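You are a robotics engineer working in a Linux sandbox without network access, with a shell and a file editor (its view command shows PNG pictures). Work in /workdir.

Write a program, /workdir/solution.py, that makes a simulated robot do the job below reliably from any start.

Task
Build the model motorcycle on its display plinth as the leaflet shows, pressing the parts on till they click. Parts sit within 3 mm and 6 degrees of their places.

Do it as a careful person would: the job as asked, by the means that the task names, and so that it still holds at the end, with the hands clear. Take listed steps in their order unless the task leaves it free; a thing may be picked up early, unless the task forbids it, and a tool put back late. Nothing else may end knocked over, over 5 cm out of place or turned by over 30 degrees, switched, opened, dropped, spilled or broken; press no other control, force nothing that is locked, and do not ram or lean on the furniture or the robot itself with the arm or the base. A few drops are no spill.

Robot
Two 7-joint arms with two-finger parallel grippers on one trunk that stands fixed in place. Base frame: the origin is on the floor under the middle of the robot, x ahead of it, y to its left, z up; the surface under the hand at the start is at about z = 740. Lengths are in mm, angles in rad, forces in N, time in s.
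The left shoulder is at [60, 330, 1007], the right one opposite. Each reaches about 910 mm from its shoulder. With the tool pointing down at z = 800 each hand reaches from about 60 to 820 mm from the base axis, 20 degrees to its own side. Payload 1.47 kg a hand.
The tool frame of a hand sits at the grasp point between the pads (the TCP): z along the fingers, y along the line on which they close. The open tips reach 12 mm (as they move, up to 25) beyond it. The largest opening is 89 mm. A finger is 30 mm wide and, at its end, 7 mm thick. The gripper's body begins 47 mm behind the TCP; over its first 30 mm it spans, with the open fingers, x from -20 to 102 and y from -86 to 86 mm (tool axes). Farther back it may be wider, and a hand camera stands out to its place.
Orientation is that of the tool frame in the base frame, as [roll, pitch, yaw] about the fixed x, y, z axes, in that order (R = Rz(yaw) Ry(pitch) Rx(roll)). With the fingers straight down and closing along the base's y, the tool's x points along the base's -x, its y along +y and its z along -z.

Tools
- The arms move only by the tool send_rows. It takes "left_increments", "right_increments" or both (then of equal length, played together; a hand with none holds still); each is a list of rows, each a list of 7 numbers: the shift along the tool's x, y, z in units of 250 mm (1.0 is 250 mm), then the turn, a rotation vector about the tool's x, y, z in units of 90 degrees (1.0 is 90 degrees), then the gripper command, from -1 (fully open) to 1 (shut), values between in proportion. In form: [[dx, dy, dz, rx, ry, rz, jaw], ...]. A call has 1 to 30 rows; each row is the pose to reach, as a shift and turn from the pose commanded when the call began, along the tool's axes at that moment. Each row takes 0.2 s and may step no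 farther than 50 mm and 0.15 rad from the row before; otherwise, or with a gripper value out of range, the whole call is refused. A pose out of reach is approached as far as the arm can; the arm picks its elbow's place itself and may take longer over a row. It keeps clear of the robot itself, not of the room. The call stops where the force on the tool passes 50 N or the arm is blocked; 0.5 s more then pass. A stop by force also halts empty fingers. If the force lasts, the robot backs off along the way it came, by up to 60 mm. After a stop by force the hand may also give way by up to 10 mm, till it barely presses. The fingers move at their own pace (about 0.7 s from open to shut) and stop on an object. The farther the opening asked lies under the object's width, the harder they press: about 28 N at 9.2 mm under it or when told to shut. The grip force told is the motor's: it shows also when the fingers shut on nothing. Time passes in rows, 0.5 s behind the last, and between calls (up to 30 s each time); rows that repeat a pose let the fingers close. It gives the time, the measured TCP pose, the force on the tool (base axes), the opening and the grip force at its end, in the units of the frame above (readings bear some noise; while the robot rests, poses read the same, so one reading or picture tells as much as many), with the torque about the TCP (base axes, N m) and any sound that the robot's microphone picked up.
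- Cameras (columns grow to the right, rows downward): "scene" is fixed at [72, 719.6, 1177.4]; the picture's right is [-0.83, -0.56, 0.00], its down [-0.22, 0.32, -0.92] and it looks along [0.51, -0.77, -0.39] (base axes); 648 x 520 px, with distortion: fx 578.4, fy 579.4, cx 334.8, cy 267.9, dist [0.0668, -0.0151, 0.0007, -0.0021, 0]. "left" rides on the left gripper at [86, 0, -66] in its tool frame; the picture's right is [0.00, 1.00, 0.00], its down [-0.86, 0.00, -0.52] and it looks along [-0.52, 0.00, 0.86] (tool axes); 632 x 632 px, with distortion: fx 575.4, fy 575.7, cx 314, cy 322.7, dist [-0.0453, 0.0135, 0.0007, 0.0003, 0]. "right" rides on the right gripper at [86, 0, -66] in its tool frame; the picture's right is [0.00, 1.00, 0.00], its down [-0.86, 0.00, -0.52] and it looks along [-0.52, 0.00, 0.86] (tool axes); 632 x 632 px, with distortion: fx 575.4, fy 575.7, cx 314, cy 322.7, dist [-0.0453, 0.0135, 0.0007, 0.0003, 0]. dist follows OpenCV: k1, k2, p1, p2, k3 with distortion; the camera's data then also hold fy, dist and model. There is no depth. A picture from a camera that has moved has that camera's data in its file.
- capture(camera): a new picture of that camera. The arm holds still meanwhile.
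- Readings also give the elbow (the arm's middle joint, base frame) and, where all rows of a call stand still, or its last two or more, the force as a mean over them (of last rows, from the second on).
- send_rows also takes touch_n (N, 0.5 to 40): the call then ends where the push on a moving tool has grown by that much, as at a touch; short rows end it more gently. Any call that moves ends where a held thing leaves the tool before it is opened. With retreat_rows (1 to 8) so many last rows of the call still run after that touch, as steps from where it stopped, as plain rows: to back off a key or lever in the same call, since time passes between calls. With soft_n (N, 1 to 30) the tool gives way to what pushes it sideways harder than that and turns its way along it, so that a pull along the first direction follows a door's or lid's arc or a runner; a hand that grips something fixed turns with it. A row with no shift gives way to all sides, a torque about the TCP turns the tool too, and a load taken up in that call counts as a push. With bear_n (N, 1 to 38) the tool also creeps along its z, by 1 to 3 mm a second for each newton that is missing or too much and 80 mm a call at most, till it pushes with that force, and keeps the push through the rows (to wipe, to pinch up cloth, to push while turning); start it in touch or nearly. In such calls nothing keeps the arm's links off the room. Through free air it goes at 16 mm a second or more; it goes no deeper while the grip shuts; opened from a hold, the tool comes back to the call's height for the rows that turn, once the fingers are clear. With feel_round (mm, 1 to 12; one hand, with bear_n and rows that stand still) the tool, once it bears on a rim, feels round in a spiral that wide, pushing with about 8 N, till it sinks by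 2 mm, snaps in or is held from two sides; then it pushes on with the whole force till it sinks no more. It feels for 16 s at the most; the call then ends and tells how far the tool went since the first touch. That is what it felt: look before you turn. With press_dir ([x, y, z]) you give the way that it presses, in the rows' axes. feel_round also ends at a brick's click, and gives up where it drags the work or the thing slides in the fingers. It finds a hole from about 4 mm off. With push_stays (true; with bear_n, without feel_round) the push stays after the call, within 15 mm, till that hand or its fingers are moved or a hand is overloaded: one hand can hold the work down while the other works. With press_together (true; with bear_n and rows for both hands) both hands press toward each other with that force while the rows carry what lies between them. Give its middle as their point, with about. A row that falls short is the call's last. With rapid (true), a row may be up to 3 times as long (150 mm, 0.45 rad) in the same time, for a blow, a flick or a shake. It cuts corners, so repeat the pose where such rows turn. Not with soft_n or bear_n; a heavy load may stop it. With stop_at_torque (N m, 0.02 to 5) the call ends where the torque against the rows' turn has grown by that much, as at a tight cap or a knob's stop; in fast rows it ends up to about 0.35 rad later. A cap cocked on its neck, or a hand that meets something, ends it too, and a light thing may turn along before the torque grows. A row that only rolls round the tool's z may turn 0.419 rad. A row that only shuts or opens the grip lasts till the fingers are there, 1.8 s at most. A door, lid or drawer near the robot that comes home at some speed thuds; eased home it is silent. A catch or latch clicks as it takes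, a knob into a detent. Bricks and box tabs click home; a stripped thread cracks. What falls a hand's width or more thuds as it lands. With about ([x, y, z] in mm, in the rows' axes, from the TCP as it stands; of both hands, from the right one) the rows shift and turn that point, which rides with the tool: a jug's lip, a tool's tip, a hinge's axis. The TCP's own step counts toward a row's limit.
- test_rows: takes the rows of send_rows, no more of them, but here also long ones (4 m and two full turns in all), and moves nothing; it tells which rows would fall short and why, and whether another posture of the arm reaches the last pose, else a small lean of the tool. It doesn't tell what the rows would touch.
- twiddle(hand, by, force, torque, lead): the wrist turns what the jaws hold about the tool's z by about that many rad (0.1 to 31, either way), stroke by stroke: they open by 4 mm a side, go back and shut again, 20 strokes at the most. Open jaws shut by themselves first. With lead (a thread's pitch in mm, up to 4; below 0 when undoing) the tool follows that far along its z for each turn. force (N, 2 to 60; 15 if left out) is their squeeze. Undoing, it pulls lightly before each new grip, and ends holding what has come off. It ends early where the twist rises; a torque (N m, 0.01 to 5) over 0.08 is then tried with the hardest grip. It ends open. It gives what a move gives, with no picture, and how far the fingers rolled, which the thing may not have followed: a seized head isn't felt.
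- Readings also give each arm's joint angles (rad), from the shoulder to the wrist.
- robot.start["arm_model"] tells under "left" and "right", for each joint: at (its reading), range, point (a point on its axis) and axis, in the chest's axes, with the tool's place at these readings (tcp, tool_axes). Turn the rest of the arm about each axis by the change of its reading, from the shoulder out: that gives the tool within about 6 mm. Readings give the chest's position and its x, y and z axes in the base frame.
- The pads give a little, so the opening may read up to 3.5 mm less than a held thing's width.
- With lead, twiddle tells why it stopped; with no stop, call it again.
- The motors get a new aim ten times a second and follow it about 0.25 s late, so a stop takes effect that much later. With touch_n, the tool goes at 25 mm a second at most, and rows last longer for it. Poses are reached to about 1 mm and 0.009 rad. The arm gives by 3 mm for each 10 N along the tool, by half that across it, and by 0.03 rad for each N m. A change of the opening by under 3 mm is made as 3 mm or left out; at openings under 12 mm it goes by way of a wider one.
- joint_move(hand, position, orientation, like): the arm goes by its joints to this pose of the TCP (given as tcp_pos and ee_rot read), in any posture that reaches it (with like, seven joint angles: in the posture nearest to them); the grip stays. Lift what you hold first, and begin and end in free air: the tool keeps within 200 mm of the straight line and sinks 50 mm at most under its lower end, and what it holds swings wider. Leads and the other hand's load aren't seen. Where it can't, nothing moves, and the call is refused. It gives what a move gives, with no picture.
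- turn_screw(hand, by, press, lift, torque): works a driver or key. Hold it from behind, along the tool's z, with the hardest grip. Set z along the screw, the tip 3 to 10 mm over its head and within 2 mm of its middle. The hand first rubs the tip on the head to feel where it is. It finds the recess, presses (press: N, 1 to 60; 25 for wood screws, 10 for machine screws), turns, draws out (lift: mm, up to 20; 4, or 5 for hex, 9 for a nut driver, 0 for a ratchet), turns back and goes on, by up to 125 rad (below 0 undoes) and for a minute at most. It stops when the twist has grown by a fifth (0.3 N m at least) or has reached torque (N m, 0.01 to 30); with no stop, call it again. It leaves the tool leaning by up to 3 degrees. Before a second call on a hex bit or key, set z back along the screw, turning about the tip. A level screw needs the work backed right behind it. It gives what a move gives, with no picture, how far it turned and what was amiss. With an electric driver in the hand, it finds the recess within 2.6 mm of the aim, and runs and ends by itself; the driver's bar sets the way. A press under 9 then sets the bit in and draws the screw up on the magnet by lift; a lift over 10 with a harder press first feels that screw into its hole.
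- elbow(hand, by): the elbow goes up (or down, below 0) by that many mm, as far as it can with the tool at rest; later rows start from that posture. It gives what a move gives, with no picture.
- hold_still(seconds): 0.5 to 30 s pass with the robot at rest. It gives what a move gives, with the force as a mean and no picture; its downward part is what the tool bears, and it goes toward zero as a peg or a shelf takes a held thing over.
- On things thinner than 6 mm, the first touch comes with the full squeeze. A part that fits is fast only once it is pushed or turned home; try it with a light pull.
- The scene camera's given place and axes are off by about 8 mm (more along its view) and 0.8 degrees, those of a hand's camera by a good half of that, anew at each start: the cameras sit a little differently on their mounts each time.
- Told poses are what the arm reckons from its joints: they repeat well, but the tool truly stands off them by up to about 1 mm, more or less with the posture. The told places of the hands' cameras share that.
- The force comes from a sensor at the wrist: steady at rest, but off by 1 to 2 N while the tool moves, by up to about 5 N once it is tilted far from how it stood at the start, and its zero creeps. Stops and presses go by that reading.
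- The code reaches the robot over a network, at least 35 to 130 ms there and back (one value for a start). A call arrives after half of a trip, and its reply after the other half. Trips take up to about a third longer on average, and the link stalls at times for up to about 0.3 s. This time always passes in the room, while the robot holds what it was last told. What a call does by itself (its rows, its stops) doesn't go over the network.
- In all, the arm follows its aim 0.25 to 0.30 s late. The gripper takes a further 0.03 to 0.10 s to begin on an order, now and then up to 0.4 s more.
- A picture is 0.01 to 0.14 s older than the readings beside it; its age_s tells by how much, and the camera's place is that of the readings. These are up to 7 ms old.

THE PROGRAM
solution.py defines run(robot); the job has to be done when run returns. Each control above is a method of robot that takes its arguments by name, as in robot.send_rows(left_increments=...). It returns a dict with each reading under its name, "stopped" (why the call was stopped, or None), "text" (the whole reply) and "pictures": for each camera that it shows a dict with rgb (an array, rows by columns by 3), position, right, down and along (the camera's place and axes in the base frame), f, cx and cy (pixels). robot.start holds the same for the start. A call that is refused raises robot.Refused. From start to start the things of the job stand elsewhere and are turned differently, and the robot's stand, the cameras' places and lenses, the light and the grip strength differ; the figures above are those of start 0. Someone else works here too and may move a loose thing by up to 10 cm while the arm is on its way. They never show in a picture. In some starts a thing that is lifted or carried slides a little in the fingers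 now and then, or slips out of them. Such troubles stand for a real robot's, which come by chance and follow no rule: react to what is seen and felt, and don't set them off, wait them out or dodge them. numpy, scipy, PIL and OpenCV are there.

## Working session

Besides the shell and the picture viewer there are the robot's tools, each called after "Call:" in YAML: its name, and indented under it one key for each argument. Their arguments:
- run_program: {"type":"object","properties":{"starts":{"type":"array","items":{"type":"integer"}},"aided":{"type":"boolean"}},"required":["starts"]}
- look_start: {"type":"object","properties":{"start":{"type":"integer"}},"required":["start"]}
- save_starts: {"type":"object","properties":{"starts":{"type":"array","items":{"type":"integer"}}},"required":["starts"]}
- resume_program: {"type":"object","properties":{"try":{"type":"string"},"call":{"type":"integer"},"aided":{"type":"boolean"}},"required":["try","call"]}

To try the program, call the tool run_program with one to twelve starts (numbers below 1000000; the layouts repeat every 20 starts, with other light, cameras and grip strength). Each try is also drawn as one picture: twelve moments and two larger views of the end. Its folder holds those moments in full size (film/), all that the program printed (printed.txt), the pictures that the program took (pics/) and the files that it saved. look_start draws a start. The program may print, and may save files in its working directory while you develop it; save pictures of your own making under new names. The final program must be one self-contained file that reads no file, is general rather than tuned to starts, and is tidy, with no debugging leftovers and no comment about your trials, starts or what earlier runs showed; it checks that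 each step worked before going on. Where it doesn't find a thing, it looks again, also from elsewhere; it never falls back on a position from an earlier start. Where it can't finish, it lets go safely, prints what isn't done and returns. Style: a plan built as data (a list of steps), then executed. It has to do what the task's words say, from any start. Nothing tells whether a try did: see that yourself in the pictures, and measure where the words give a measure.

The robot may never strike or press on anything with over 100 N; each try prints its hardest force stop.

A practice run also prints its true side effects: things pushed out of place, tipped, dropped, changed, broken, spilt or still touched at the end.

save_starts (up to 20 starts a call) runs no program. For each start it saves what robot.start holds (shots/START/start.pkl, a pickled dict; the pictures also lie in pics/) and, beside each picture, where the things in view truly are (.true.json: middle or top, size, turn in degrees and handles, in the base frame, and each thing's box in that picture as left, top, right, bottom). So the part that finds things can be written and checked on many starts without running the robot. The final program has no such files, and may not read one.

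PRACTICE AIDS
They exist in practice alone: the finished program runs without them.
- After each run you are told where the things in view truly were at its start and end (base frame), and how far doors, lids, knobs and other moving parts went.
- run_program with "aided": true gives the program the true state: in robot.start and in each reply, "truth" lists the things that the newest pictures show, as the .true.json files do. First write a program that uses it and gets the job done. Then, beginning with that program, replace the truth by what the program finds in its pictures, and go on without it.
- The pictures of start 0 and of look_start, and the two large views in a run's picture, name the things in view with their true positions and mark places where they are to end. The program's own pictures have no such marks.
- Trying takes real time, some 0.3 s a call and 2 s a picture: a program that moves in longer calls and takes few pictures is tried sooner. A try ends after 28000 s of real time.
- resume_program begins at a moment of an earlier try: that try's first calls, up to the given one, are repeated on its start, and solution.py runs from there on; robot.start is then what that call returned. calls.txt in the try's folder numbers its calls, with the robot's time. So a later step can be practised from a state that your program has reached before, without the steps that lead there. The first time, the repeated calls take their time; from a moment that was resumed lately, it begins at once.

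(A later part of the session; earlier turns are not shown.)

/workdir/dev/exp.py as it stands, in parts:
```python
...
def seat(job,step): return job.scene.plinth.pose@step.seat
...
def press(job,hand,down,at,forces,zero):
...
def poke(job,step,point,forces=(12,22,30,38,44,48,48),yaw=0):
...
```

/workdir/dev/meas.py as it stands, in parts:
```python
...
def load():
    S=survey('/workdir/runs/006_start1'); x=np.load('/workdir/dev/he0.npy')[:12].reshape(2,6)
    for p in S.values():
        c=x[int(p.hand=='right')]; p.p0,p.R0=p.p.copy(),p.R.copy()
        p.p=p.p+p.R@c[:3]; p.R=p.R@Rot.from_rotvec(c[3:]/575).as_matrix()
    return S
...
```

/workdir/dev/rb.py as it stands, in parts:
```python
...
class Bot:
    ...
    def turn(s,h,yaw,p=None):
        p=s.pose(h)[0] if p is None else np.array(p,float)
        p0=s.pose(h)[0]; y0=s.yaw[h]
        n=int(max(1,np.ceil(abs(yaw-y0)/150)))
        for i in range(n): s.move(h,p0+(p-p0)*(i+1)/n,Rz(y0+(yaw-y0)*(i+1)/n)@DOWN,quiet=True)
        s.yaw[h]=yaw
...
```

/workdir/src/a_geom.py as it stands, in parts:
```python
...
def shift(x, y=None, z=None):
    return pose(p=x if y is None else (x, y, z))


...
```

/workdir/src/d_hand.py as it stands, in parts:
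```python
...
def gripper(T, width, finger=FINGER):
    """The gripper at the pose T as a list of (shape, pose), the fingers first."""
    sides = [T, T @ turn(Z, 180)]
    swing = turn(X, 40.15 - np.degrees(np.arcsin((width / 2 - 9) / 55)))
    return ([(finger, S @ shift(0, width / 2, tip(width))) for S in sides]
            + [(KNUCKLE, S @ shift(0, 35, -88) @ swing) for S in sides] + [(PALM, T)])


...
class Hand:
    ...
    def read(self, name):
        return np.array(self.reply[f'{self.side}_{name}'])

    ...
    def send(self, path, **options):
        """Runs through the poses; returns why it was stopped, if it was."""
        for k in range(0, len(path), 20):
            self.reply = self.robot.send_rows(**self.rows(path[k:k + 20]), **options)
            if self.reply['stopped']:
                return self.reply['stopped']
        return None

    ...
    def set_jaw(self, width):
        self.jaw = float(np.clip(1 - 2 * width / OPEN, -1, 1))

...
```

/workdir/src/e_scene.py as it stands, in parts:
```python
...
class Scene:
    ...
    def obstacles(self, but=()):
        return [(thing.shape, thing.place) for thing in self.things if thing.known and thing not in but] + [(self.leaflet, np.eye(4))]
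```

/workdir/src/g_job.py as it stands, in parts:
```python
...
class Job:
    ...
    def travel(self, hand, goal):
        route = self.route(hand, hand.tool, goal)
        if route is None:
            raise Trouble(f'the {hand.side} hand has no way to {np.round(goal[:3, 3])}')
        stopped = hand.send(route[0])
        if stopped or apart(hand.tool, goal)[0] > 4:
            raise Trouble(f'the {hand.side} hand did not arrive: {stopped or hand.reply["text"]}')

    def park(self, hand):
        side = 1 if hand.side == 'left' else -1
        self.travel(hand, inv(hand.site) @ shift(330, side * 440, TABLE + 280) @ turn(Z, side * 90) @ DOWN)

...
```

View /workdir/start0/pics/000_scene.png

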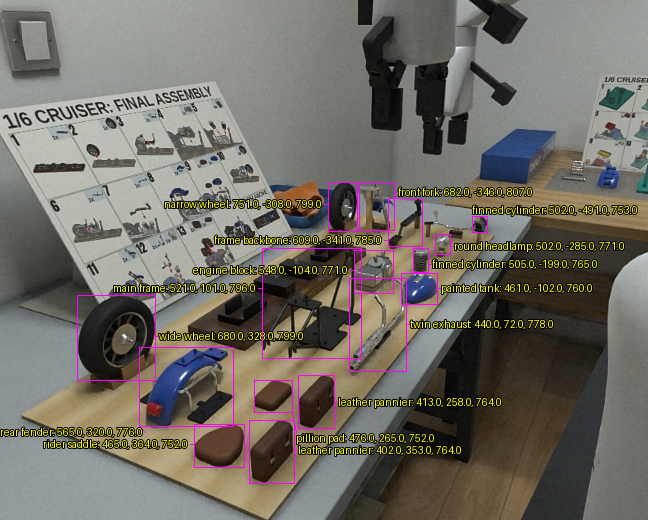

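View /tmp/a.png

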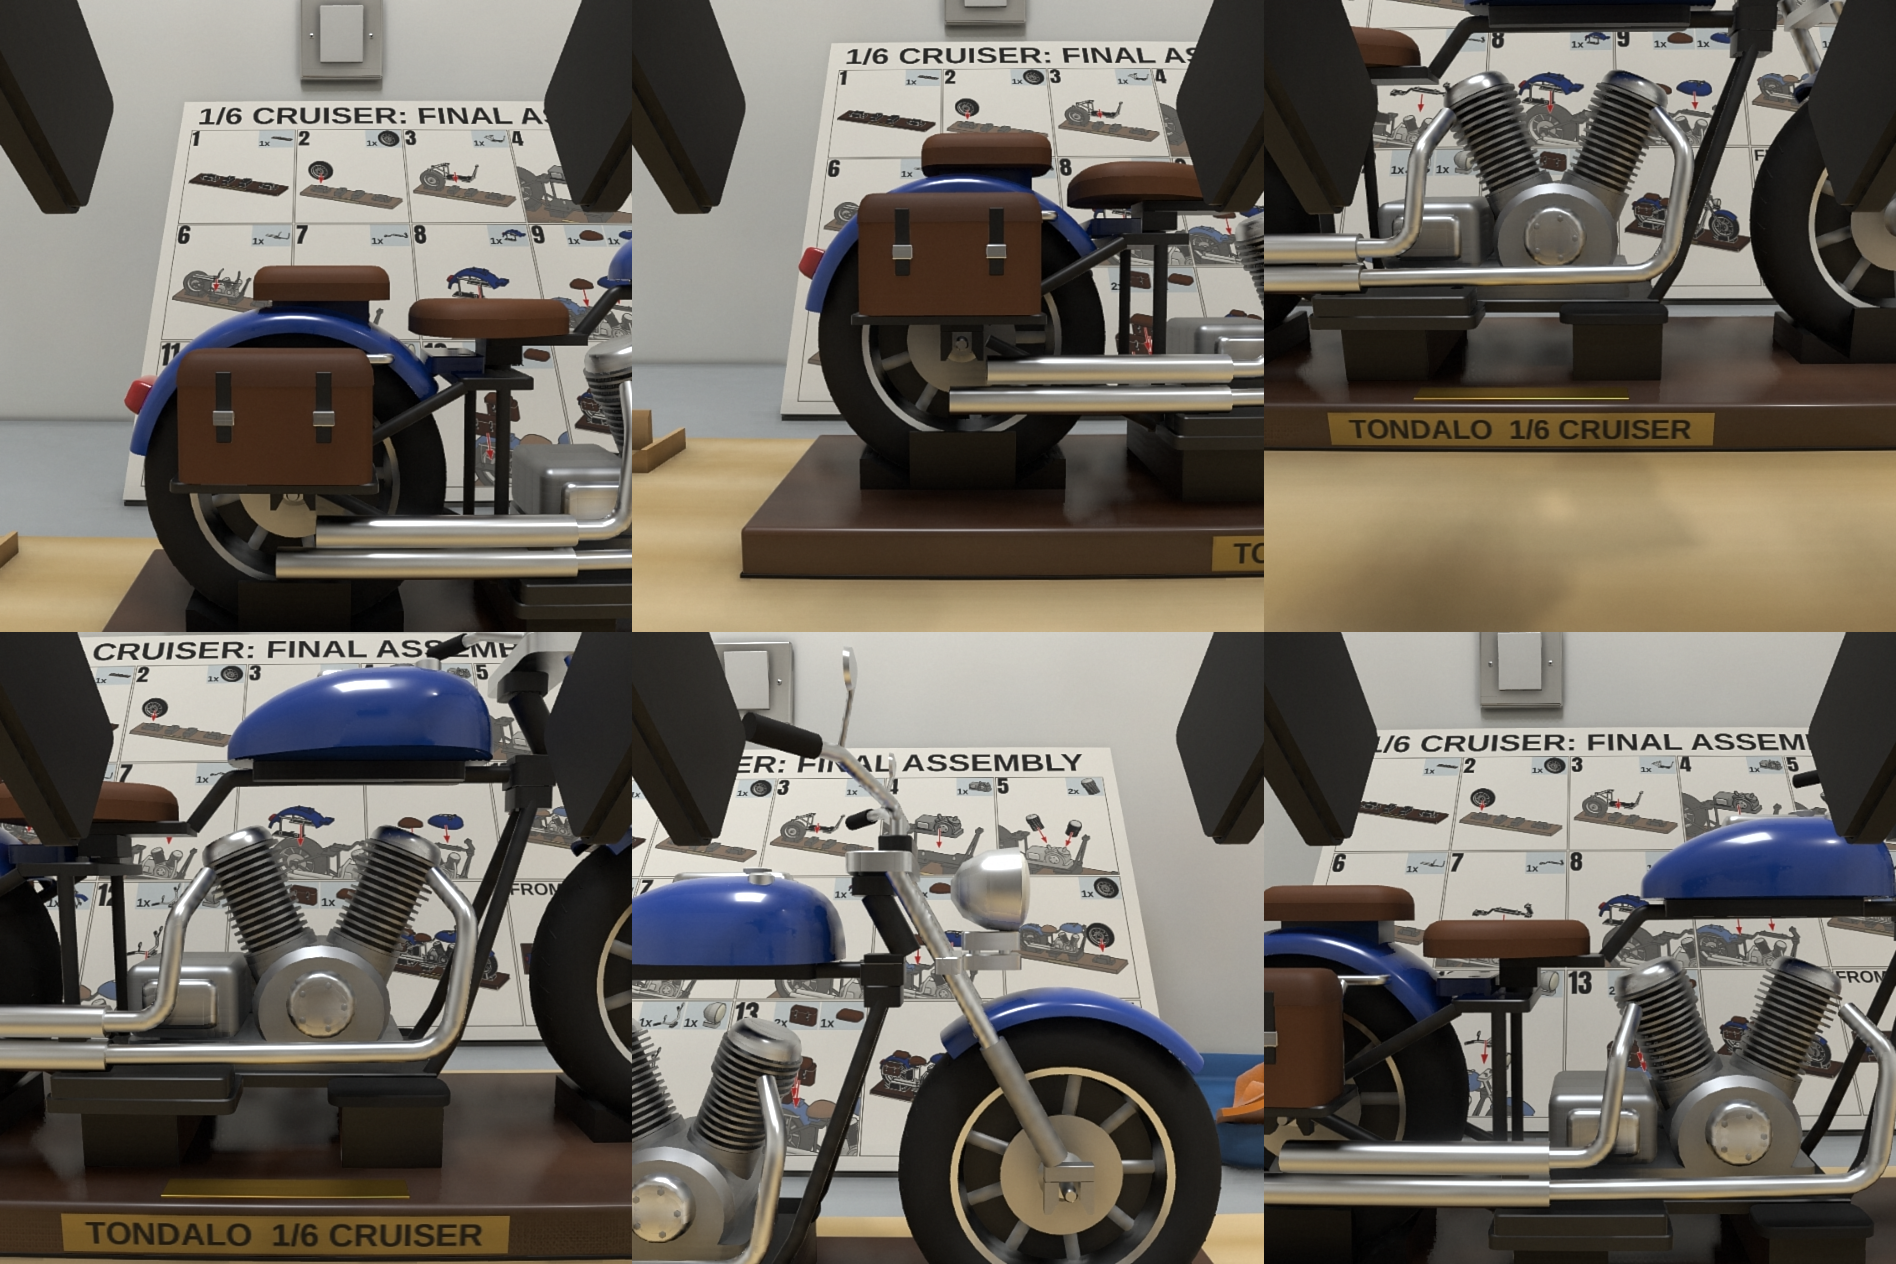

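```bash
cd /workdir; sed -n '/##### fork/,/##### right pannier/p' runs/009_start1/printed.txt | cut -c1-200; for r in 010 011 012; do echo "=== $r"; cat runs/${r}_start1/solution.py; cut -c1-220 runs/${r}_start1/printed.txt; done
```

```text
##### fork right cam [-1.  0.  0.]
picked F [ 0.9  0.3 -0.4] M [-0.05  0.14  0.  ] w 45.5 g 28.3 rel [-0.63 -0.71 -0.43 -0.29  0.43 -0.13] 0.76
inhand [ 0.36  0.01 -0.42 -0.08 -0.26 -0.49] 0.76 plinth [-0.12  0.97 -0.04] at [ 0.87  1.09 29.27  0.03 -0.41  0.53]
inhand [ 0.17 -0.01 -0.12  0.01 -0.   -0.04] 0.79 plinth [-0.1   0.92 -0.04] at [-0.23  0.38 16.07  0.14  0.05  0.05]
low [-0.57 -0.1   7.87  0.14  0.05  0.05]
== saved fork_hover call 333
   call 335 send_rows {'touch_n': 4} {'stopped': 'stopped in row 3 (right hand): the force on the tool changed by as much as '}
touch [-0.03  0.03  0.03 -0.26  0.12  0.06] F [0.2 0.1 0.5] M [-0.07  0.04  0.01] w 45.5 g 27.8
  press 6 [-0.02  0.3  -0.27 -0.09  0.11 -0.06] F [ 0.51 -0.58  3.47] M [-0.09  0.    0.  ] 45.5
  press 12 [-0.26  0.31 -0.45 -0.09  0.23 -0.06] F [ 0.79 -0.54  6.95] M [-0.1   0.06  0.  ] 45.5
  press 17 [-0.4   0.51 -0.72  0.03  0.34  0.05] F [ 0.07 -0.07 11.49] M [-0.08  0.15 -0.01] 45.5
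  press 22 [-0.51  0.75 -0.86  0.15  0.4   0.05] F [ 0.24 -2.33 16.46] M [-0.02  0.16  0.02] 45.5
   call 341 send_rows {} {'heard': 'snap'}
  press 27 [-0.8   0.97 -2.05  0.26  0.68  0.05] F [ 0.72 -2.25 19.93] M [0.09 0.23 0.  ] 45.5
eased [-0.8   0.7  -2.01  0.26  0.62 -0.06] F [ 2.4  0.3 10.6] M [ 0.08  0.09 -0.01] w 45.5 g 27.3
after [ 0.2  -0.35 -0.45 -0.04 -0.02 -0.21] 0.83 plinth [0.08 0.85 0.07]
== saved fork call 347
##### lamp right cam [-1.  0.  0.]
picked F [ 0.8  0.5 -0.3] M [-0.07  0.12  0.  ] w 27.6 g 28.2 rel [ 0.72 -0.34  0.91  0.17 -0.1   0.37] 0.58
inhand [ 0.28 -0.55 -0.1  -1.1   1.01  1.33] 0.83 plinth [ 0.28  0.9  -0.13] at [-0.83  2.25 29.24  1.17  0.93 -1.41]
inhand [ 0.18 -0.17 -0.05 -0.27 -0.84  0.13] 0.82 plinth [ 0.49  1.2  -0.11] at [ 0.31 -1.24 16.3   0.15 -0.62  0.05]
low [-0.2   0.26  8.05 -0.26 -0.17 -0.07]
== saved lamp_hover call 359
   call 361 send_rows {'touch_n': 4} {'stopped': 'stopped in row 3 (right hand): the force on the tool changed by as much as '}
touch [-0.49  0.05  4.08 -0.16  0.06 -0.07] F [-0.6  0.8 -0.8] M [-0.07  0.14  0.01] w 27.6 g 27.7
   call 363 send_rows {'bear_n': 10, 'feel_round': 3} {'the right tool went since the first touch': [-2.0, 0.5, -0.2]}
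felt [-0.64 -0.96  0.65  0.36 -0.16 -2.36]  1.895, 0.372, 1.091, -1.705]
right_elbow: [159.2, -227.8, 1268.9]
right joints allow a turn about the tool's z of: [5.236, -1.396]
the right tool went since the first touch: [-2.0, 0.5, -0.2]
chest position: [-0.1, -0.1, 1006.9]
chest axes: [[1.0, 0.0, 0.0002], [0.0, 1.0, 0.0], [-0.0002, 0.0, 1.0]]
  press 6 [-0.61 -0.95  0.63  0.37 -0.33 -1.56] F [0.48 0.08 7.64] M [-0.06  0.2   0.01] 27.6
  press 12 [-0.58 -1.11  0.63  0.43 -0.39 -1.56] F [0.91 0.75 8.99] M [-0.07  0.18  0.01] 27.6
  press 17 [-0.57 -1.01  0.43  0.43 -0.39 -1.56] F [ 1.01 -0.12 12.52] M [-0.06  0.22  0.01] 27.6
  press 22 [ 0.71 -0.62 -0.67  0.65 -0.33 -1.61] F [ 1.59 -0.32 15.73] M [-0.08  0.19  0.01] 27.6
  press 27 [ 0.98 -0.44 -0.76  0.65 -0.27 -1.61] F [ 1.62 -2.11 21.48] M [-0.1   0.29  0.01] 27.6
   call 369 send_rows {} {'heard': 'pop'}
  press 32 [ 2.07 -0.01 -2.17  1.06 -0.38 -1.61] F [ 2.68 -0.24 23.87] M [-0.12  0.2   0.01] 27.6
eased [ 1.84 -1.09 -2.97  1.06 -0.43 -1.61] F [ 3.4 -1.4 11.9] M [-0.11 -0.04 -0.01] w 27.6 g 27.8
after [ 0.03  0.35  1.17  0.88  0.12 -1.25] 0.83 plinth [-0.14  0.59 -0.23]
== saved lamp call 375
##### handlebar right cam [0. 1. 0.]
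picked F [ 0.7  0.5 -0.3] M [-0.08  0.11  0.  ] w 10.4 g 28.1 rel [-0.14 -0.28  0.14 -0.2   0.21  0.08] 0.8
inhand [ 0.4   0.05  0.31  0.07  0.13 -0.61] 0.8 plinth [-0.27  1.22 -0.18] at [ 0.51  1.06 28.08 -0.11 -0.12  0.68]
inhand [-0.02 -0.    0.03  0.02 -0.05  0.  ] 0.79 plinth [-0.04  0.96 -0.13] at [-0.79 -0.75 16.6  -0.07 -0.1   0.04]
low [-0.35  0.21  7.7  -0.07 -0.05 -0.53]
== saved handlebar_hover call 387
   call 389 send_rows {'touch_n': 4} {'stopped': 'stopped in row 3 (right hand): the force on the tool changed by as much as '}
touch [ 0.28  0.67  0.8   0.17  0.41 -0.01] F [0.5 0.3 0.3] M [-0.06  0.12  0.01] w 10.4 g 27.8
  press 6 [ 0.34  0.13  0.51  0.28  0.41 -0.01] F [0.74 0.24 3.26] M [-0.07  0.13  0.02] 10.4
  press 12 [ 0.76  0.34  0.31  0.34  0.41 -0.13] F [ 1.01 -0.14  6.44] M [-0.11  0.11  0.02] 10.4
  press 17 [ 1.1   0.65  0.11  0.57  0.52 -0.07] F [ 1.05 -0.68 11.45] M [-0.09  0.11  0.01] 10.4
  press 22 [ 1.18  0.86 -0.09  0.74  0.41 -0.19] F [ 1.29 -1.25 16.33] M [-0.11  0.13  0.01] 10.4
   call 395 send_rows {} {'heard': 'snap'}
  press 27 [ 1.28  0.91 -1.19  0.68  0.41 -0.07] F [ 0.49 -2.21 20.07] M [-0.11  0.22  0.02] 10.4
eased [ 1.15  0.42 -1.19  0.85  0.41 -0.18] F [ 2.6  0.9 10.7] M [-0.02  0.04 -0.01] w 10.4 g 28.1
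after [ 0.38  0.1   0.13  0.29  0.07 -0.61] 0.83 plinth [ 0.08  1.31 -0.13]
== saved handlebar call 401
##### right pannier left cam [0. 1. 0.]
=== 010
import sys; sys.path.insert(0,'/workdir/dev')
from exp import *
def run(robot):
    job=load(robot,'/workdir/runs/009_start1/st_pillion pad.pkl'); S={s.name:s for s in PLAN}
    for k in ('pillion pad','right pannier','saddle','tank','handlebar','lamp'):
        job.parts[k].pose=S[k].seat; job.parts[k].place
        p=job.parts[k]; pull(job,S[k])
##### pull pillion pad left
pull [(1.4, -0.1), (2.1, -0.0), (3.2, -0.1)]
   call 495 send_rows {'touch_n': 4} {'stopped': 'stopped in row 3 (left hand): the force on the tool changed by as much as w'}
  press 12 -0.4 F [-0.47  0.14  4.15] M [-0.03  0.04 -0.01] 32.0
  press 22 -1.5 F [-2.56 -0.41  9.6 ] M [-0.08  0.14 -0.02] 32.0
  press 30 -1.7 F [-3.34 -1.94 17.26] M [-0.08  0.27 -0.05] 32.0
  press 36 -2.3 F [-2.34 -1.41 23.89] M [ 0.03  0.24 -0.04] 32.0
  press 42 -2.5 F [-3.32 -2.21 29.22] M [ 0.1   0.21 -0.05] 32.0
  press 42 -7.9 F [-0.92 -0.54 26.81] M [ 0.13  0.23 -0.06] 32.0
##### pull right pannier left
pull [(1.2, -0.1), (2.2, -0.3), (3.3, -0.3)]
  press 12 -1.6 F [-1.5  -1.38  5.55] M [-0.07  0.04 -0.05] 55.9
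  press 22 -1.9 F [-1.74 -2.36 11.72] M [-0.22  0.   -0.06] 55.9
  press 30 -2.5 F [-4.23 -4.49 19.58] M [-0.24  0.03 -0.07] 55.9
  press 36 -2.9 F [-3.87 -5.04 24.48] M [-0.08 -0.05 -0.03] 55.9
  press 42 -4.7 F [-3.48 -5.64 30.35] M [ 0.08 -0.07  0.01] 55.9
  press 42 -10.9 F [-1.5  -2.48 25.56] M [-0.18 -0.19  0.01] 55.9
##### pull saddle right
pull [(0.1, 0.8), (0.4, -1.6), (1.6, -2.4), (2.5, -2.5), (2.4, -2.5), (4.0, -2.4), (4.9, -2.4), (6.0, -2.5), (6.0, -2.4), (7.4, -2.6), (8.4, -2.7), (9.3, -3.2)]
  press 12 -0.2 F [-0.09  0.22  5.68] M [-0.2   0.07  0.04] 49.9
  press 22 -1.2 F [-0.78 -0.32 11.1 ] M [-0.12  0.18  0.02] 49.9
  press 30 -1.3 F [ 0.37 -0.69 18.87] M [-0.09  0.21  0.03] 49.9
  press 36 -1.7 F [ 1.29 -1.61 26.01] M [-0.06  0.18  0.04] 49.9
  press 42 -5.3 F [ 1.01 -0.82 28.44] M [0.   0.03 0.02] 49.9
  press 42 -9.2 F [ 0.72  0.87 28.5 ] M [-0.02  0.06  0.03] 49.9
##### pull tank right
pull [(0.6, 0.0), (0.9, -0.4), (1.6, -1.8), (2.6, -3.4), (3.6, -3.6), (4.8, -3.5), (4.8, -3.0), (5.8, -3.3), (6.6, -3.9), (7.4, -3.8), (8.4, -3.7), (9.3, -4.0)]
  press 12 0.1 F [2.65 0.18 5.76] M [-0.06  0.12  0.  ] 55.1
  press 22 -0.1 F [ 2.93 -1.79 14.36] M [-0.16  0.29  0.01] 55.1
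  press 30 -1.0 F [ 4.08 -2.58 21.09] M [-0.26  0.38  0.  ] 55.1
  press 36 -1.4 F [ 3.01 -1.44 26.73] M [-0.33  0.43 -0.02] 55.1
  press 42 -1.8 F [ 3.49 -3.36 32.94] M [-0.32  0.21 -0.06] 55.6
  press 42 -8.3 F [ 0.84  2.32 25.99] M [-0.19 -0.06  0.03] 55.6
##### pull handlebar right
pull [(0.7, -0.1), (1.1, -1.4), (1.9, -1.1), (2.6, -1.9)]
   call 591 send_rows {'touch_n': 4} {'stopped': 'stopped in row 3 (right hand): the force on the tool changed by as much as '}
  press 12 1.0 F [ 1.86 -0.81  4.83] M [-0.02  0.12  0.05] 10.4
  press 22 0.0 F [ 3.87 -1.82 12.21] M [-0.08  0.2   0.09] 10.4
  press 30 -0.4 F [ 4.03 -2.63 19.27] M [-0.15  0.19  0.1 ] 10.4
  press 36 -1.1 F [ 3.51 -1.55 26.59] M [-0.16  0.07  0.07] 10.4
  press 42 -1.7 F [ 3.52 -2.04 32.09] M [-0.13  0.02  0.08] 10.4
  press 42 -2.0 F [ 3.05 -1.95 35.78] M [-0.1   0.03  0.06] 10.4
##### pull lamp right
pull [(1.0, -0.0), (2.2, -0.2), (2.8, -0.2)]
   call 610 send_rows {'touch_n': 4} {'stopped': 'stopped in row 3 (right hand): the force on the tool changed by as much as '}
  press 12 -1.1 F [1.32 0.37 5.  ] M [0.01 0.1  0.  ] 27.6
  press 22 -1.9 F [ 2.59 -0.93 12.4 ] M [-0.05  0.13  0.01] 27.6
  press 30 -2.9 F [ 4.56 -2.43 20.55] M [-0.12  0.15  0.03] 27.6
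  press 36 -3.7 F [ 4.99 -1.47 25.49] M [-0.17  0.14  0.02] 27.6
  press 42 -6.1 F [ 4.11 -0.22 30.59] M [-0.2   0.01  0.01] 27.6
  press 42 -9.1 F [ 2.88  0.62 29.96] M [-0.19 -0.02  0.01] 27.6
=== 011
import sys; sys.path.insert(0,'/workdir/dev')
from exp import *
def run(robot):
    job=load(robot,'/workdir/runs/009_start1/st_pillion pad.pkl'); S={s.name:s for s in PLAN}
    poke(job,S['pillion pad'],(8,0,12))
    poke(job,S['right pannier'],(0,0,38))
    poke(job,S['lamp'],(6,0,41.8))
    poke(job,S['saddle'],(5,0,12.3))
    poke(job,S['tank'],(-5,0,27))
##### poke pillion pad left
   call 490 send_rows {'touch_n': 4} {'stopped': 'stopped in row 3 (left hand): the force on the tool changed by as much as w'}
touch [-0.09  0.12 -0.   -0.42  0.11 -0.26]
  press 12 [ 0.74 -0.23  1.2  -0.54  0.12 -0.37] F [-0.73  0.25  3.43] M [0.05 0.02 0.  ] 0.0
  press 22 [ 1.12 -0.01  2.1  -0.94  0.   -0.26] F [-1.95 -1.39 10.5 ] M [ 0.13  0.03 -0.02] 0.0
  press 30 [ 1.11  0.19  2.3  -1.22  0.   -0.26] F [-3.12 -2.26 16.94] M [ 0.25  0.04 -0.04] 0.0
  press 38 [ 1.21  0.2   2.4  -1.63 -0.17 -0.26] F [-2.14 -1.34 24.09] M [ 0.31  0.02 -0.04] 0.0
  press 44 [ 1.3   0.4   2.6  -1.97 -0.28 -0.2 ] F [-2.67 -2.74 31.41] M [ 0.42  0.04 -0.05] 0.0
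  press 48 [ 1.2   0.3   2.5  -2.31 -0.34 -0.2 ] F [-3.29 -2.6  36.89] M [ 0.49  0.03 -0.08] 0.0
  press 48 [ 1.3   0.4   2.5  -2.31 -0.57 -0.21] F [-2.24 -2.18 40.16] M [ 0.51  0.04 -0.04] 0.0
##### poke right pannier left
   call 503 send_rows {'touch_n': 4} {'stopped': 'stopped in row 4 (left hand): the force on the tool changed by as much as w'}
touch [ 0.14  0.13  1.03 -0.14 -0.12 -0.08]
  press 12 [ 0.57 -0.34  2.33 -0.25 -0.17 -0.2 ] F [-1.12 -0.62  3.98] M [ 0.04  0.08 -0.04] 0.0
  press 22 [ 1.35 -0.09  3.23 -0.42 -0.4  -0.2 ] F [-3.52 -2.58 10.61] M [-0.04  0.16 -0.08] 0.0
  press 30 [ 1.48 -0.49  3.63 -0.77 -0.8  -0.09] F [-4.59 -3.14 17.85] M [-0.14  0.12 -0.1 ] 0.0
  press 38 [ 1.32 -1.2   4.23 -1.05 -0.97 -0.09] F [-5.14 -5.23 26.31] M [-0.05  0.15 -0.12] 0.0
  press 44 [ 1.56 -1.88  4.63 -1.34 -1.2   0.02] F [-5.71 -6.29 32.93] M [-0.05  0.19 -0.15] 0.0
  press 48 [ 1.6  -2.58  5.13 -1.57 -1.49  0.01] F [-5.59 -6.94 38.25] M [-0.07  0.18 -0.13] 0.0
  press 48 [ 2.16 -3.45  5.43 -1.74 -1.72  0.01] F [-4.97 -7.38 40.7 ] M [-0.15  0.13 -0.09] 0.0
##### poke lamp right
   call 519 send_rows {'touch_n': 4} {'stopped': 'stopped in row 3 (right hand): the force on the tool changed by as much as '}
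touch [ 0.34 -0.12 -1.16  0.01  0.19 -0.06]
  press 12 [-0.36 -0.16 -0.26 -0.35  0.19  0.06] F [ 1.52 -0.04  4.48] M [-0.16  0.08  0.  ] 0.0
  press 22 [-1.07  0.09  0.84 -0.58 -0.04  0.11] F [ 2.93 -0.3  11.75] M [-0.25  0.06  0.01] 0.0
  press 30 [-1.37  0.07  1.34 -0.98 -0.16  0.11] F [ 4.82 -0.6  20.56] M [-0.31  0.04  0.01] 0.0
   call 524 send_rows {} {'heard': 'snap'}
  press 38 [-1.38  0.17  2.54 -1.26 -0.16  0.11] F [ 4.55 -1.13 27.35] M [-0.36  0.02 -0.01] 0.0
##### poke saddle right
   call 529 send_rows {'touch_n': 4} {'stopped': 'stopped in row 3 (right hand): the force on the tool changed by as much as '}
touch [ 0.35  0.09 -0.43  0.01 -0.04  0.11]
  press 12 [ 0.45  0.2  -0.03 -0.18  0.19  0.11] F [-0.17 -0.6   4.96] M [0.03 0.09 0.  ] 0.0
  press 22 [ 1.15  0.14  1.17 -0.46  0.36 -0.  ] F [-0.21  0.03 10.53] M [0.05 0.05 0.01] 0.0
  press 30 [ 1.15  0.24  1.47 -0.75  0.42  0.  ] F [ 1.61 -1.43 19.74] M [0.06 0.07 0.  ] 0.0
  press 38 [ 1.03  0.44  1.77 -1.09  0.53  0.12] F [ 2.87 -1.53 27.04] M [0.04 0.08 0.01] 0.0
  press 44 [ 0.74  0.32  2.07 -1.38  0.64  0.12] F [ 4.19 -2.19 34.93] M [0.03 0.11 0.  ] 0.0
  press 48 [ 0.75  0.12  2.17 -1.67  0.76  0.18] F [ 4.07 -1.36 40.79] M [0.   0.07 0.  ] 0.0
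  press 48 [ 0.86  0.02  2.17 -1.78  0.87  0.13] F [ 3.41 -1.41 43.57] M [-0.03  0.08  0.  ] 0.0
##### poke tank right
   call 542 send_rows {'touch_n': 4} {'stopped': 'stopped in row 4 (right hand): the force on the tool changed by as much as '}
touch [ 0.62  0.17 -0.69 -0.06 -0.04 -0.29]
  press 12 [ 0.43 -0.04 -0.29 -0.29 -0.04 -0.23] F [-0.43  0.82  4.78] M [-0.11  0.06  0.02] 0.0
  press 22 [ 0.42  0.16  0.11 -0.46 -0.21 -0.18] F [ 1.09 -0.74 13.23] M [-0.25  0.08  0.02] 0.0
  press 30 [ 0.34 -0.15  1.11 -0.86 -0.44 -0.12] F [ 2.32 -0.12 19.84] M [-0.38  0.04  0.02] 0.0
  press 38 [ 1.23  0.01  1.41 -1.15 -0.44 -0.18] F [ 1.72 -0.94 27.64] M [-0.52  0.05  0.  ] 0.0
  press 44 [ 1.33  0.02  1.51 -1.49 -0.56 -0.07] F [ 2.49 -1.59 35.33] M [-0.62  0.06  0.  ] 0.0
  press 48 [ 1.34 -0.08  1.51 -1.78 -0.67 -0.07] F [ 2.55 -1.36 41.4 ] M [-0.62  0.07 -0.01] 0.0
  press 48 [ 1.44 -0.08  1.51 -1.78 -0.73 -0.07] F [ 3.34 -2.41 44.97] M [-0.72  0.08 -0.03] 0.0
=== 012
import sys; sys.path.insert(0,'/workdir/dev')
from exp import *
def run(robot):
    job=load(robot,'/workdir/runs/009_start1/st_front cylinder.pkl'); S={s.name:s for s in PLAN}
    poke(job,S['front cylinder'],(0,0,39))
    poke(job,S['rear cylinder'],(0,0,39))
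    pull(job,S['front cylinder'])
    pull(job,S['rear cylinder'])
    pull(job,S['frame'],top=16)
##### poke front cylinder right
   call 165 send_rows {'touch_n': 4} {'stopped': 'stopped in row 4 (right hand): the force on the tool changed by as much as '}
touch [ 0.56  1.14 -0.2  -0.21 -0.36  0.16]
  press 12 [ 0.58  1.15  0.02 -0.32 -0.36  0.16] F [ 2.15 -1.38  5.56] M [-0.02  0.1   0.06] 0.0
  press 22 [ 0.54  1.15  0.12 -0.57 -0.36  0.05] F [ 5.27 -3.49 14.79] M [0.01 0.15 0.09] 0.0
  press 30 [ 0.59  1.16  0.25 -0.8  -0.36  0.05] F [ 7.89 -4.49 22.16] M [0.03 0.17 0.09] 0.0
  press 38 [ 0.74  1.17  0.41 -1.08 -0.36  0.05] F [10.6  -5.36 29.43] M [0.03 0.2  0.11] 0.0
  press 44 [ 0.89  1.09  0.59 -1.31 -0.36  0.05] F [13.04 -5.81 35.26] M [0.02 0.22 0.12] 0.0
  press 48 [ 1.13  1.21  0.79 -1.48 -0.36  0.05] F [15.45 -7.62 41.32] M [0.02 0.24 0.13] 0.0
  press 48 [ 1.32  1.12  0.87 -1.77 -0.36  0.05] F [15.59 -4.85 42.16] M [0.04 0.18 0.13] 0.0
##### poke rear cylinder left
   call 180 send_rows {'touch_n': 4} {'stopped': 'stopped in row 4 (left hand): the force on the tool changed by as much as w'}
touch [-0.06  0.54 -0.5   0.21 -0.07 -0.31]
  press 12 [-0.11  0.54 -0.37  0.04 -0.18 -0.31] F [-2.33 -1.41  4.53] M [0.06 0.07 0.  ] 0.0
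  press 22 [-0.26  0.62 -0.2   0.04 -0.18 -0.31] F [-6.97 -4.31 10.7 ] M [ 0.17  0.17 -0.03] 0.0
  press 30 [-0.32  0.62 -0.06 -0.37 -0.41 -0.31] F [-9.41 -5.31 17.62] M [ 0.19  0.18 -0.05] 0.0
  press 38 [-0.55  0.6   0.14 -0.61 -0.3  -0.2 ] F [-12.03  -6.8   24.03] M [0.21 0.29 0.07] 0.0
  press 44 [-0.7   0.58  0.31 -1.04 -0.35 -0.26] F [-14.59  -6.73  30.03] M [0.26 0.27 0.03] 0.0
  press 48 [-0.88  0.57  0.39 -1.2  -0.47 -0.1 ] F [-16.8   -7.71  35.1 ] M [0.3  0.29 0.01] 0.0
  press 48 [-1.04  0.66  0.56 -1.37 -0.64 -0.1 ] F [-17.28  -7.95  38.51] M [0.3  0.32 0.  ] 0.0
##### pull front cylinder right
pull [(1.1, 0.0), (2.4, -0.0), (2.4, 0.1), (3.1, 0.0)]
   call 201 send_rows {'touch_n': 4} {'stopped': 'stopped in row 3 (right hand): the force on the tool changed by as much as '}
  press 12 0.08 F [ 2.35 -1.63  5.98] M [-0.09  0.2   0.1 ] 26.8
  press 22 -0.18 F [ 4.95 -2.21 13.21] M [-0.11  0.31  0.14] 26.8
  press 30 -0.43 F [ 8.22 -4.7  22.67] M [-0.11  0.32  0.13] 26.8
  press 36 -0.6 F [10.62 -6.83 28.86] M [-0.11  0.29  0.03] 26.8
  press 42 -3.33 F [10.96 -4.07 28.78] M [-0.07  0.25  0.09] 26.5
  press 42 -5.73 F [10.03 -0.12 28.96] M [-0.06  0.17  0.08] 26.5
##### pull rear cylinder left
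pull [(0.0, -0.6), (0.4, -0.9), (1.4, -0.8), (2.7, -1.2)]
   call 223 send_rows {'touch_n': 4} {'stopped': 'stopped in row 3 (left hand): the force on the tool changed by as much as w'}
  press 12 -0.71 F [-1.6   0.9   4.15] M [ 0.07  0.11 -0.03] 26.5
  press 22 -0.93 F [-6.67 -2.35 11.43] M [ 0.14  0.29 -0.12] 26.5
  press 30 -1.01 F [-8.58 -2.61 17.34] M [ 0.18  0.29 -0.1 ] 26.5
  press 36 -1.18 F [-11.72  -4.54  23.72] M [ 0.16  0.29 -0.09] 26.5
  press 42 -3.36 F [-13.78  -5.6   27.34] M [ 0.13  0.23 -0.06] 26.5
  press 42 -5.22 F [-12.66  -3.37  28.46] M [ 0.11  0.26 -0.09] 26.5
##### pull frame right
pull [(-0.1, 0.1), (-0.1, 0.1), (0.0, -1.0), (0.2, -2.3), (0.5, -4.8), (1.8, -6.4), (2.6, -7.4), (3.9, -7.7), (4.5, -7.6), (5.3, -7.7), (6.5, -7.6), (7.1, -7.7), (8.1, -7.7), (9.2, -7.7), (9.8, -7.7), (10.5, -7.7)]
  press 12 -0.1 F [-1.32 -2.03  3.85] M [-0.35  0.19 -0.01] 47.6
  press 22 -0.2 F [ 0.71 -3.43 11.36] M [-0.36  0.34  0.  ] 47.6
  press 30 -0.2 F [ 1.45 -5.72 20.46] M [-0.37  0.52 -0.02] 47.6
  press 36 -0.4 F [ 1.42 -4.34 25.58] M [-0.24  0.53  0.  ] 47.6
  press 42 -7.6 F [-0.23 -0.2  21.85] M [-0.03  0.45 -0.11] 47.6
  press 42 -9.5 F [-0.25 -0.95 26.8 ] M [-0.01  0.44 -0.13] 48.1
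```

```bash
cd /workdir; grep '== saved' runs/009_start1/printed.txt | tr '\n' ';'; cat > solution.py <<'E'
import sys; sys.path.insert(0,'/workdir/dev')
from exp import *
def run(robot):
    job=load(robot,'/workdir/runs/009_start1/st_fork.pkl'); S={s.name:s for s in PLAN}; L,R=job.hands
    fine=(8,12,16,20,23,26,29,32,35,38,41,44,47)
    poke(job,S['fender'],(8,0,60),forces=fine)
    poke(job,S['fork'],(-42,0,119),forces=fine,yaw=180)
    poke(job,S['tank'],(-5,0,27))
    poke(job,S['frame'],(60,-38,4),yaw=180)
E
```

```text
== saved wide wheel_hover call 38;== saved wide wheel call 47;== saved frame_hover call 62;== saved frame call 77;== saved engine_hover call 89;== saved engine call 104;== saved rear cylinder_hover call 116;== saved rear cylinder call 133;== saved front cylinder_hover call 145;== saved front cylinder call 161;== saved exhaust_hover call 174;== saved exhaust call 189;== saved backbone_hover call 202;== saved backbone call 217;== saved fender_hover call 231;== saved fender call 247;== saved saddle_hover call 259;== saved saddle call 272;== saved tank_hover call 286;== saved tank call 300;== saved narrow wheel_hover call 312;== saved narrow wheel call 321;== saved fork_hover call 333;== saved fork call 347;== saved lamp_hover call 359;== saved lamp call 375;== saved handlebar_hover call 387;== saved handlebar call 401;== saved right pannier_hover call 414;== saved right pannier call 430;== saved left pannier_hover call 442;== saved left pannier call 458;== saved pillion pad_hover call 470;== saved pillion pad call 486;
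```

Call:
resume_program:
  try: "009_start1"
  call: 347

```text
start 1: the program crashed; ended at 625 s after 58 calls; force stops 1, the hardest at 105 N; side effects: bike tank is still touched; picture: runs/014_start1/film.png
truly, at the start (base frame, mm): wide wheel middle [598.0, 208.0, 799.0], turned -86.0 degrees; narrow wheel middle [643.0, -430.0, 799.0], turned -86.0 degrees; finned cylinder middle [464.0, -307.0, 765.0], turned -86.0 degrees; finned cylinder middle [402.0, -311.0, 765.0], turned -86.0 degrees; pillion pad middle [392.0, 154.0, 752.0], turned -86.0 degrees; leather pannier middle [322.0, 244.0, 764.0], turned -86.0 degrees; leather pannier middle [329.0, 150.0, 764.0], turned -86.0 degrees; main frame middle [430.0, -12.0, 796.0], turned -86.0 degrees; engine block middle [449.0, -218.0, 771.0], turned -86.0 degrees; twin exhaust middle [348.0, -38.0, 778.0], turned -86.0 degrees; frame backbone middle [499.0, -458.0, 785.0], turned -86.0 degrees; rear fender middle [483.0, 205.0, 776.0], turned -86.0 degrees; painted tank middle [362.0, -213.0, 760.0], turned -86.0 degrees; rider saddle middle [385.0, 253.0, 752.0], turned -86.0 degrees; front fork middle [572.0, -465.0, 807.0], turned -86.0 degrees; round headlamp middle [395.0, -397.0, 771.0], turned -86.0 degrees
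truly, at the end (base frame, mm): wide wheel middle [554.0, 21.0, 815.0], turned -86.0 degrees; narrow wheel middle [572.0, -251.0, 815.0], turned -86.0 degrees; finned cylinder middle [562.0, -103.0, 843.0], turned -87.0 degrees; finned cylinder middle [566.0, -147.0, 843.0], turned -89.0 degrees; pillion pad middle [392.0, 154.0, 752.0], turned -86.0 degrees; leather pannier middle [323.0, 244.0, 764.0], turned -86.0 degrees; leather pannier middle [329.0, 150.0, 764.0], turned -86.0 degrees; main frame middle [558.0, -85.0, 832.0], turned -86.0 degrees; engine block middle [564.0, -107.0, 812.0], turned -86.0 degrees; twin exhaust middle [531.0, -74.0, 819.0], turned -86.0 degrees; frame backbone middle [564.0, -126.0, 886.0], turned -86.0 degrees; rear fender middle [555.0, 19.0, 853.0], turned -86.0 degrees; painted tank middle [565.0, -137.0, 898.0], turned -86.0 degrees; rider saddle middle [559.0, -49.0, 871.0], turned -86.0 degrees; front fork middle [572.0, -240.0, 865.0], turned -86.0 degrees; round headlamp middle [395.0, -397.0, 771.0], turned -86.0 degrees
06] 0.0
  press 29 [ 0.31  0.51  6.95  1.05 -0.25  0.24] F [ 0.99 -1.99 23.52] M [-0.04  0.25  0.07] 0.0
  press 32 [ 0.31  0.61  7.05  1.4  -0.36  0.24] F [ 0.45 -1.59 27.26] M [-0.03  0.23  0.05] 0.0
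  press 35 [ 0.3   0.71  7.05  1.57 -0.36  0.24] F [ 0.77 -1.29 29.93] M [-0.04  0.26  0.07] 0.0
   call 388 send_rows {} {'heard': 'pop'}
  press 38 [ 0.83  0.34  7.35  1.57 -0.48  0.24] F [ 1.54 -2.25 32.91] M [0.05 0.29 0.09] 0.0
   call 389 send_rows {} {'heard': 'snap'}
##### poke tank right
   call 394 send_rows {'touch_n': 4} {'stopped': 'stopped in row 3 (right hand): the force on the tool changed by as much as '}
touch [-0.28  0.02  0.39 -0.08 -0.15  0.33]
  press 12 [-0.28 -0.08  0.59 -0.31 -0.15  0.33] F [ 0.76 -0.34  4.06] M [-0.14  0.11  0.  ] 0.0
  press 22 [-0.38 -0.09  0.89 -0.71 -0.27  0.44] F [ 0.75 -2.23 12.12] M [-0.28  0.14 -0.02] 0.0
  press 30 [-0.16 -0.28  0.99 -0.82 -0.32  0.1 ] F [ 1.56 -3.7  19.18] M [-0.41  0.18 -0.08] 0.0
  press 38 [-0.26 -0.38  1.09 -1.17 -0.32  0.09] F [ 1.27 -4.35 25.97] M [-0.49  0.17 -0.06] 0.0
  press 44 [-0.24 -0.58  1.09 -1.74 -0.32  0.09] F [ 1.18 -3.36 32.08] M [-0.58  0.12 -0.03] 0.0
  press 48 [-0.23 -0.68  1.19 -1.97 -0.32 -0.02] F [ 1.13 -4.22 38.48] M [-0.63  0.13 -0.04] 0.0
  press 48 [-0.23 -0.78  1.19 -2.31 -0.32  0.03] F [ 0.59 -3.41 41.69] M [-0.66  0.11 -0.03] 0.0
##### poke frame right
   call 405 send_rows {} {'stopped': 'stopped in row 9 (right hand): the force on the tool passed its limit at 10', 'stops so far': '1, the hardest at 105 N'}
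Traceback (most recent call last):
  File "solution.py", line 9, in run
    poke(job,S['frame'],(60,-38,4),yaw=180)
    ~~~~^^^^^^^^^^^^^^^^^^^^^^^^^^^^^^^^^^^
  File "/workdir/dev/exp.py", line 61, in poke
    hand.set_jaw(0); job.travel(hand,T@shift(0,0,-40)); hand.go(T@shift(0,0,-5),12); hand.send([hand.tool]*3); zero=hand.read('mean force')
                     ~~~~~~~~~~^^^^^^^^^^^^^^^^^^^^^^^
  File "/workdir/src/g_job.py", line 47, in travel
    raise Trouble(f'the {hand.side} hand did not arrive: {stopped or hand.reply["text"]}')
lib.Trouble: the right hand did not arrive: stopped in row 9 (right hand): the force on the tool passed its limit at 105 N (the readings are from after the stop); the commanded pose is now the measured one
```

```bash
cd /workdir; cut -c1-150 runs/014_start1/printed.txt | head -42
```

```text
##### poke fender left
   call 354 send_rows {'touch_n': 4} {'stopped': 'stopped in row 3 (left hand): the force on the tool changed by as much as w'}
touch [ 0.06  0.29  1.17  0.26 -0.1  -0.26]
  press 8 [-0.05  0.38  1.27  0.25 -0.21 -0.26] F [-1.04 -0.87  3.16] M [ 0.02  0.07 -0.01] 0.0
  press 12 [ 0.05  0.39  1.47  0.03 -0.27 -0.26] F [-1.79 -1.27  6.96] M [ 0.06  0.07 -0.02] 0.0
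  press 16 [ 0.16  0.3   1.57 -0.16 -0.38 -0.26] F [-0.63 -0.63  8.95] M [0.02 0.05 0.  ] 0.0
  press 20 [ 0.16  0.2   1.67 -0.39 -0.5  -0.27] F [-0.88 -0.42 12.39] M [ 0.04  0.05 -0.01] 0.0
  press 23 [ 0.25  0.3   1.97 -0.44 -0.5  -0.27] F [-2.61 -2.74 17.94] M [ 0.11  0.1  -0.03] 0.0
  press 26 [ 0.36  0.21  1.97 -0.67 -0.73 -0.27] F [-1.28 -1.93 20.1 ] M [ 0.13  0.07 -0.01] 0.0
  press 29 [ 0.36  0.21  1.97 -0.96 -0.78 -0.27] F [-1.67 -1.94 23.58] M [ 0.16  0.06 -0.02] 0.0
  press 32 [ 0.37  0.11  2.07 -1.07 -0.78 -0.27] F [-1.75 -1.39 25.94] M [ 0.19  0.05 -0.03] 0.0
  press 35 [ 0.37  0.01  2.07 -1.36 -0.9  -0.27] F [-0.84 -1.24 29.22] M [ 0.23  0.03 -0.01] 0.0
  press 38 [ 0.37  0.11  2.07 -1.36 -0.9  -0.27] F [-1.67 -2.36 32.06] M [ 0.28  0.05 -0.02] 0.0
  press 41 [ 0.37  0.01  2.07 -1.53 -1.01 -0.28] F [-2.11 -2.39 35.72] M [ 0.32  0.05 -0.03] 0.0
  press 44 [ 0.47  0.02  2.17 -1.76 -1.13 -0.17] F [-0.95 -1.88 37.85] M [ 0.32  0.03 -0.01] 0.0
  press 47 [ 0.47  0.02  2.17 -1.99 -1.18 -0.17] F [-1.48 -2.05 41.74] M [ 0.38  0.04 -0.02] 0.0
##### poke fork right
touch [0.03 0.18 3.95 0.42 0.44 0.35]
  press 8 [-0.07  0.18  6.15  0.42  0.44  0.35] F [-0.09  0.05 -0.03] M [-0.06  0.1   0.  ] 0.0
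  press 12 [0.11 0.49 6.85 0.25 0.15 0.35] F [0.89 0.66 4.12] M [-0.04  0.11  0.03] 0.0
  press 16 [0.23 0.3  6.95 0.37 0.03 0.24] F [ 0.51 -1.72 10.37] M [-0.02  0.2   0.05] 0.0
  press 20 [ 0.22  0.4   6.95  0.59 -0.08  0.24] F [ 1.01 -2.   14.32] M [-0.02  0.23  0.06] 0.0
  press 23 [ 0.21  0.5   6.95  0.77 -0.08  0.24] F [ 1.42 -1.57 16.91] M [-0.03  0.2   0.07] 0.0
  press 26 [ 0.32  0.41  6.95  0.88 -0.14  0.24] F [ 0.68 -2.75 21.2 ] M [-0.03  0.26  0.06] 0.0
  press 29 [ 0.31  0.51  6.95  1.05 -0.25  0.24] F [ 0.99 -1.99 23.52] M [-0.04  0.25  0.07] 0.0
  press 32 [ 0.31  0.61  7.05  1.4  -0.36  0.24] F [ 0.45 -1.59 27.26] M [-0.03  0.23  0.05] 0.0
  press 35 [ 0.3   0.71  7.05  1.57 -0.36  0.24] F [ 0.77 -1.29 29.93] M [-0.04  0.26  0.07] 0.0
   call 388 send_rows {} {'heard': 'pop'}
  press 38 [ 0.83  0.34  7.35  1.57 -0.48  0.24] F [ 1.54 -2.25 32.91] M [0.05 0.29 0.09] 0.0
   call 389 send_rows {} {'heard': 'snap'}
##### poke tank right
   call 394 send_rows {'touch_n': 4} {'stopped': 'stopped in row 3 (right hand): the force on the tool changed by as much as '}
touch [-0.28  0.02  0.39 -0.08 -0.15  0.33]
  press 12 [-0.28 -0.08  0.59 -0.31 -0.15  0.33] F [ 0.76 -0.34  4.06] M [-0.14  0.11  0.  ] 0.0
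  press 22 [-0.38 -0.09  0.89 -0.71 -0.27  0.44] F [ 0.75 -2.23 12.12] M [-0.28  0.14 -0.02] 0.0
  press 30 [-0.16 -0.28  0.99 -0.82 -0.32  0.1 ] F [ 1.56 -3.7  19.18] M [-0.41  0.18 -0.08] 0.0
  press 38 [-0.26 -0.38  1.09 -1.17 -0.32  0.09] F [ 1.27 -4.35 25.97] M [-0.49  0.17 -0.06] 0.0
  press 44 [-0.24 -0.58  1.09 -1.74 -0.32  0.09] F [ 1.18 -3.36 32.08] M [-0.58  0.12 -0.03] 0.0
  press 48 [-0.23 -0.68  1.19 -1.97 -0.32 -0.02] F [ 1.13 -4.22 38.48] M [-0.63  0.13 -0.04] 0.0
  press 48 [-0.23 -0.78  1.19 -2.31 -0.32  0.03] F [ 0.59 -3.41 41.69] M [-0.66  0.11 -0.03] 0.0
##### poke frame right
   call 405 send_rows {} {'stopped': 'stopped in row 9 (right hand): the force on the tool passed its limit at 10', 'stops so far': '1, the hardest at
```

```bash
cd /workdir; cat >> dev/exp.py <<'E'
def hold(job,hand,step,point,yaw,f):
    S=seat(job,step); up=S[:3,2]; T=S@shift(point)@turn(Z,yaw)@DOWN@shift(0,0,-tip(0))
    print('##### hold',step.name,'gap',gap(gripper(T@shift(0,0,-3),0),job.scene.obstacles()))
    hand.set_jaw(0); job.travel(hand,T@shift(0,0,-40)); hand.go(T@shift(0,0,-5),12); hand.send([hand.tool]*3); zero=hand.read('mean force')
    at=lambda: tw(inv(T)@hand.tool)
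    hand.go(T@shift(0,0,4),3,touch_n=4); hand.send([hand.tool]*3); print('touch',at())
    press(job,hand,-up,at,(12,22,f,f,f),zero)
E
cat > solution.py <<'E'
import sys; sys.path.insert(0,'/workdir/dev')
from exp import *
def run(robot):
    job=load(robot,'/workdir/runs/009_start1/st_fork.pkl'); S={s.name:s for s in PLAN}; L,R=job.hands
    fine=(8,12,16,20,23,26,29,32,35,38,41,44,47)
    job.park(R); job.park=lambda h: None
    for name,p in (('fender',(8,0,60)),('saddle',(-8,0,12.3))):
        hold(job,L,S[name],p,0,27)
        poke(job,S['fork'],(-6,0,88),forces=fine,yaw=180)
        print(R.reply['left_wrist_force'])
        L.go(shift(0,0,50)@L.tool,10)
E
```

```text
(no output)
```

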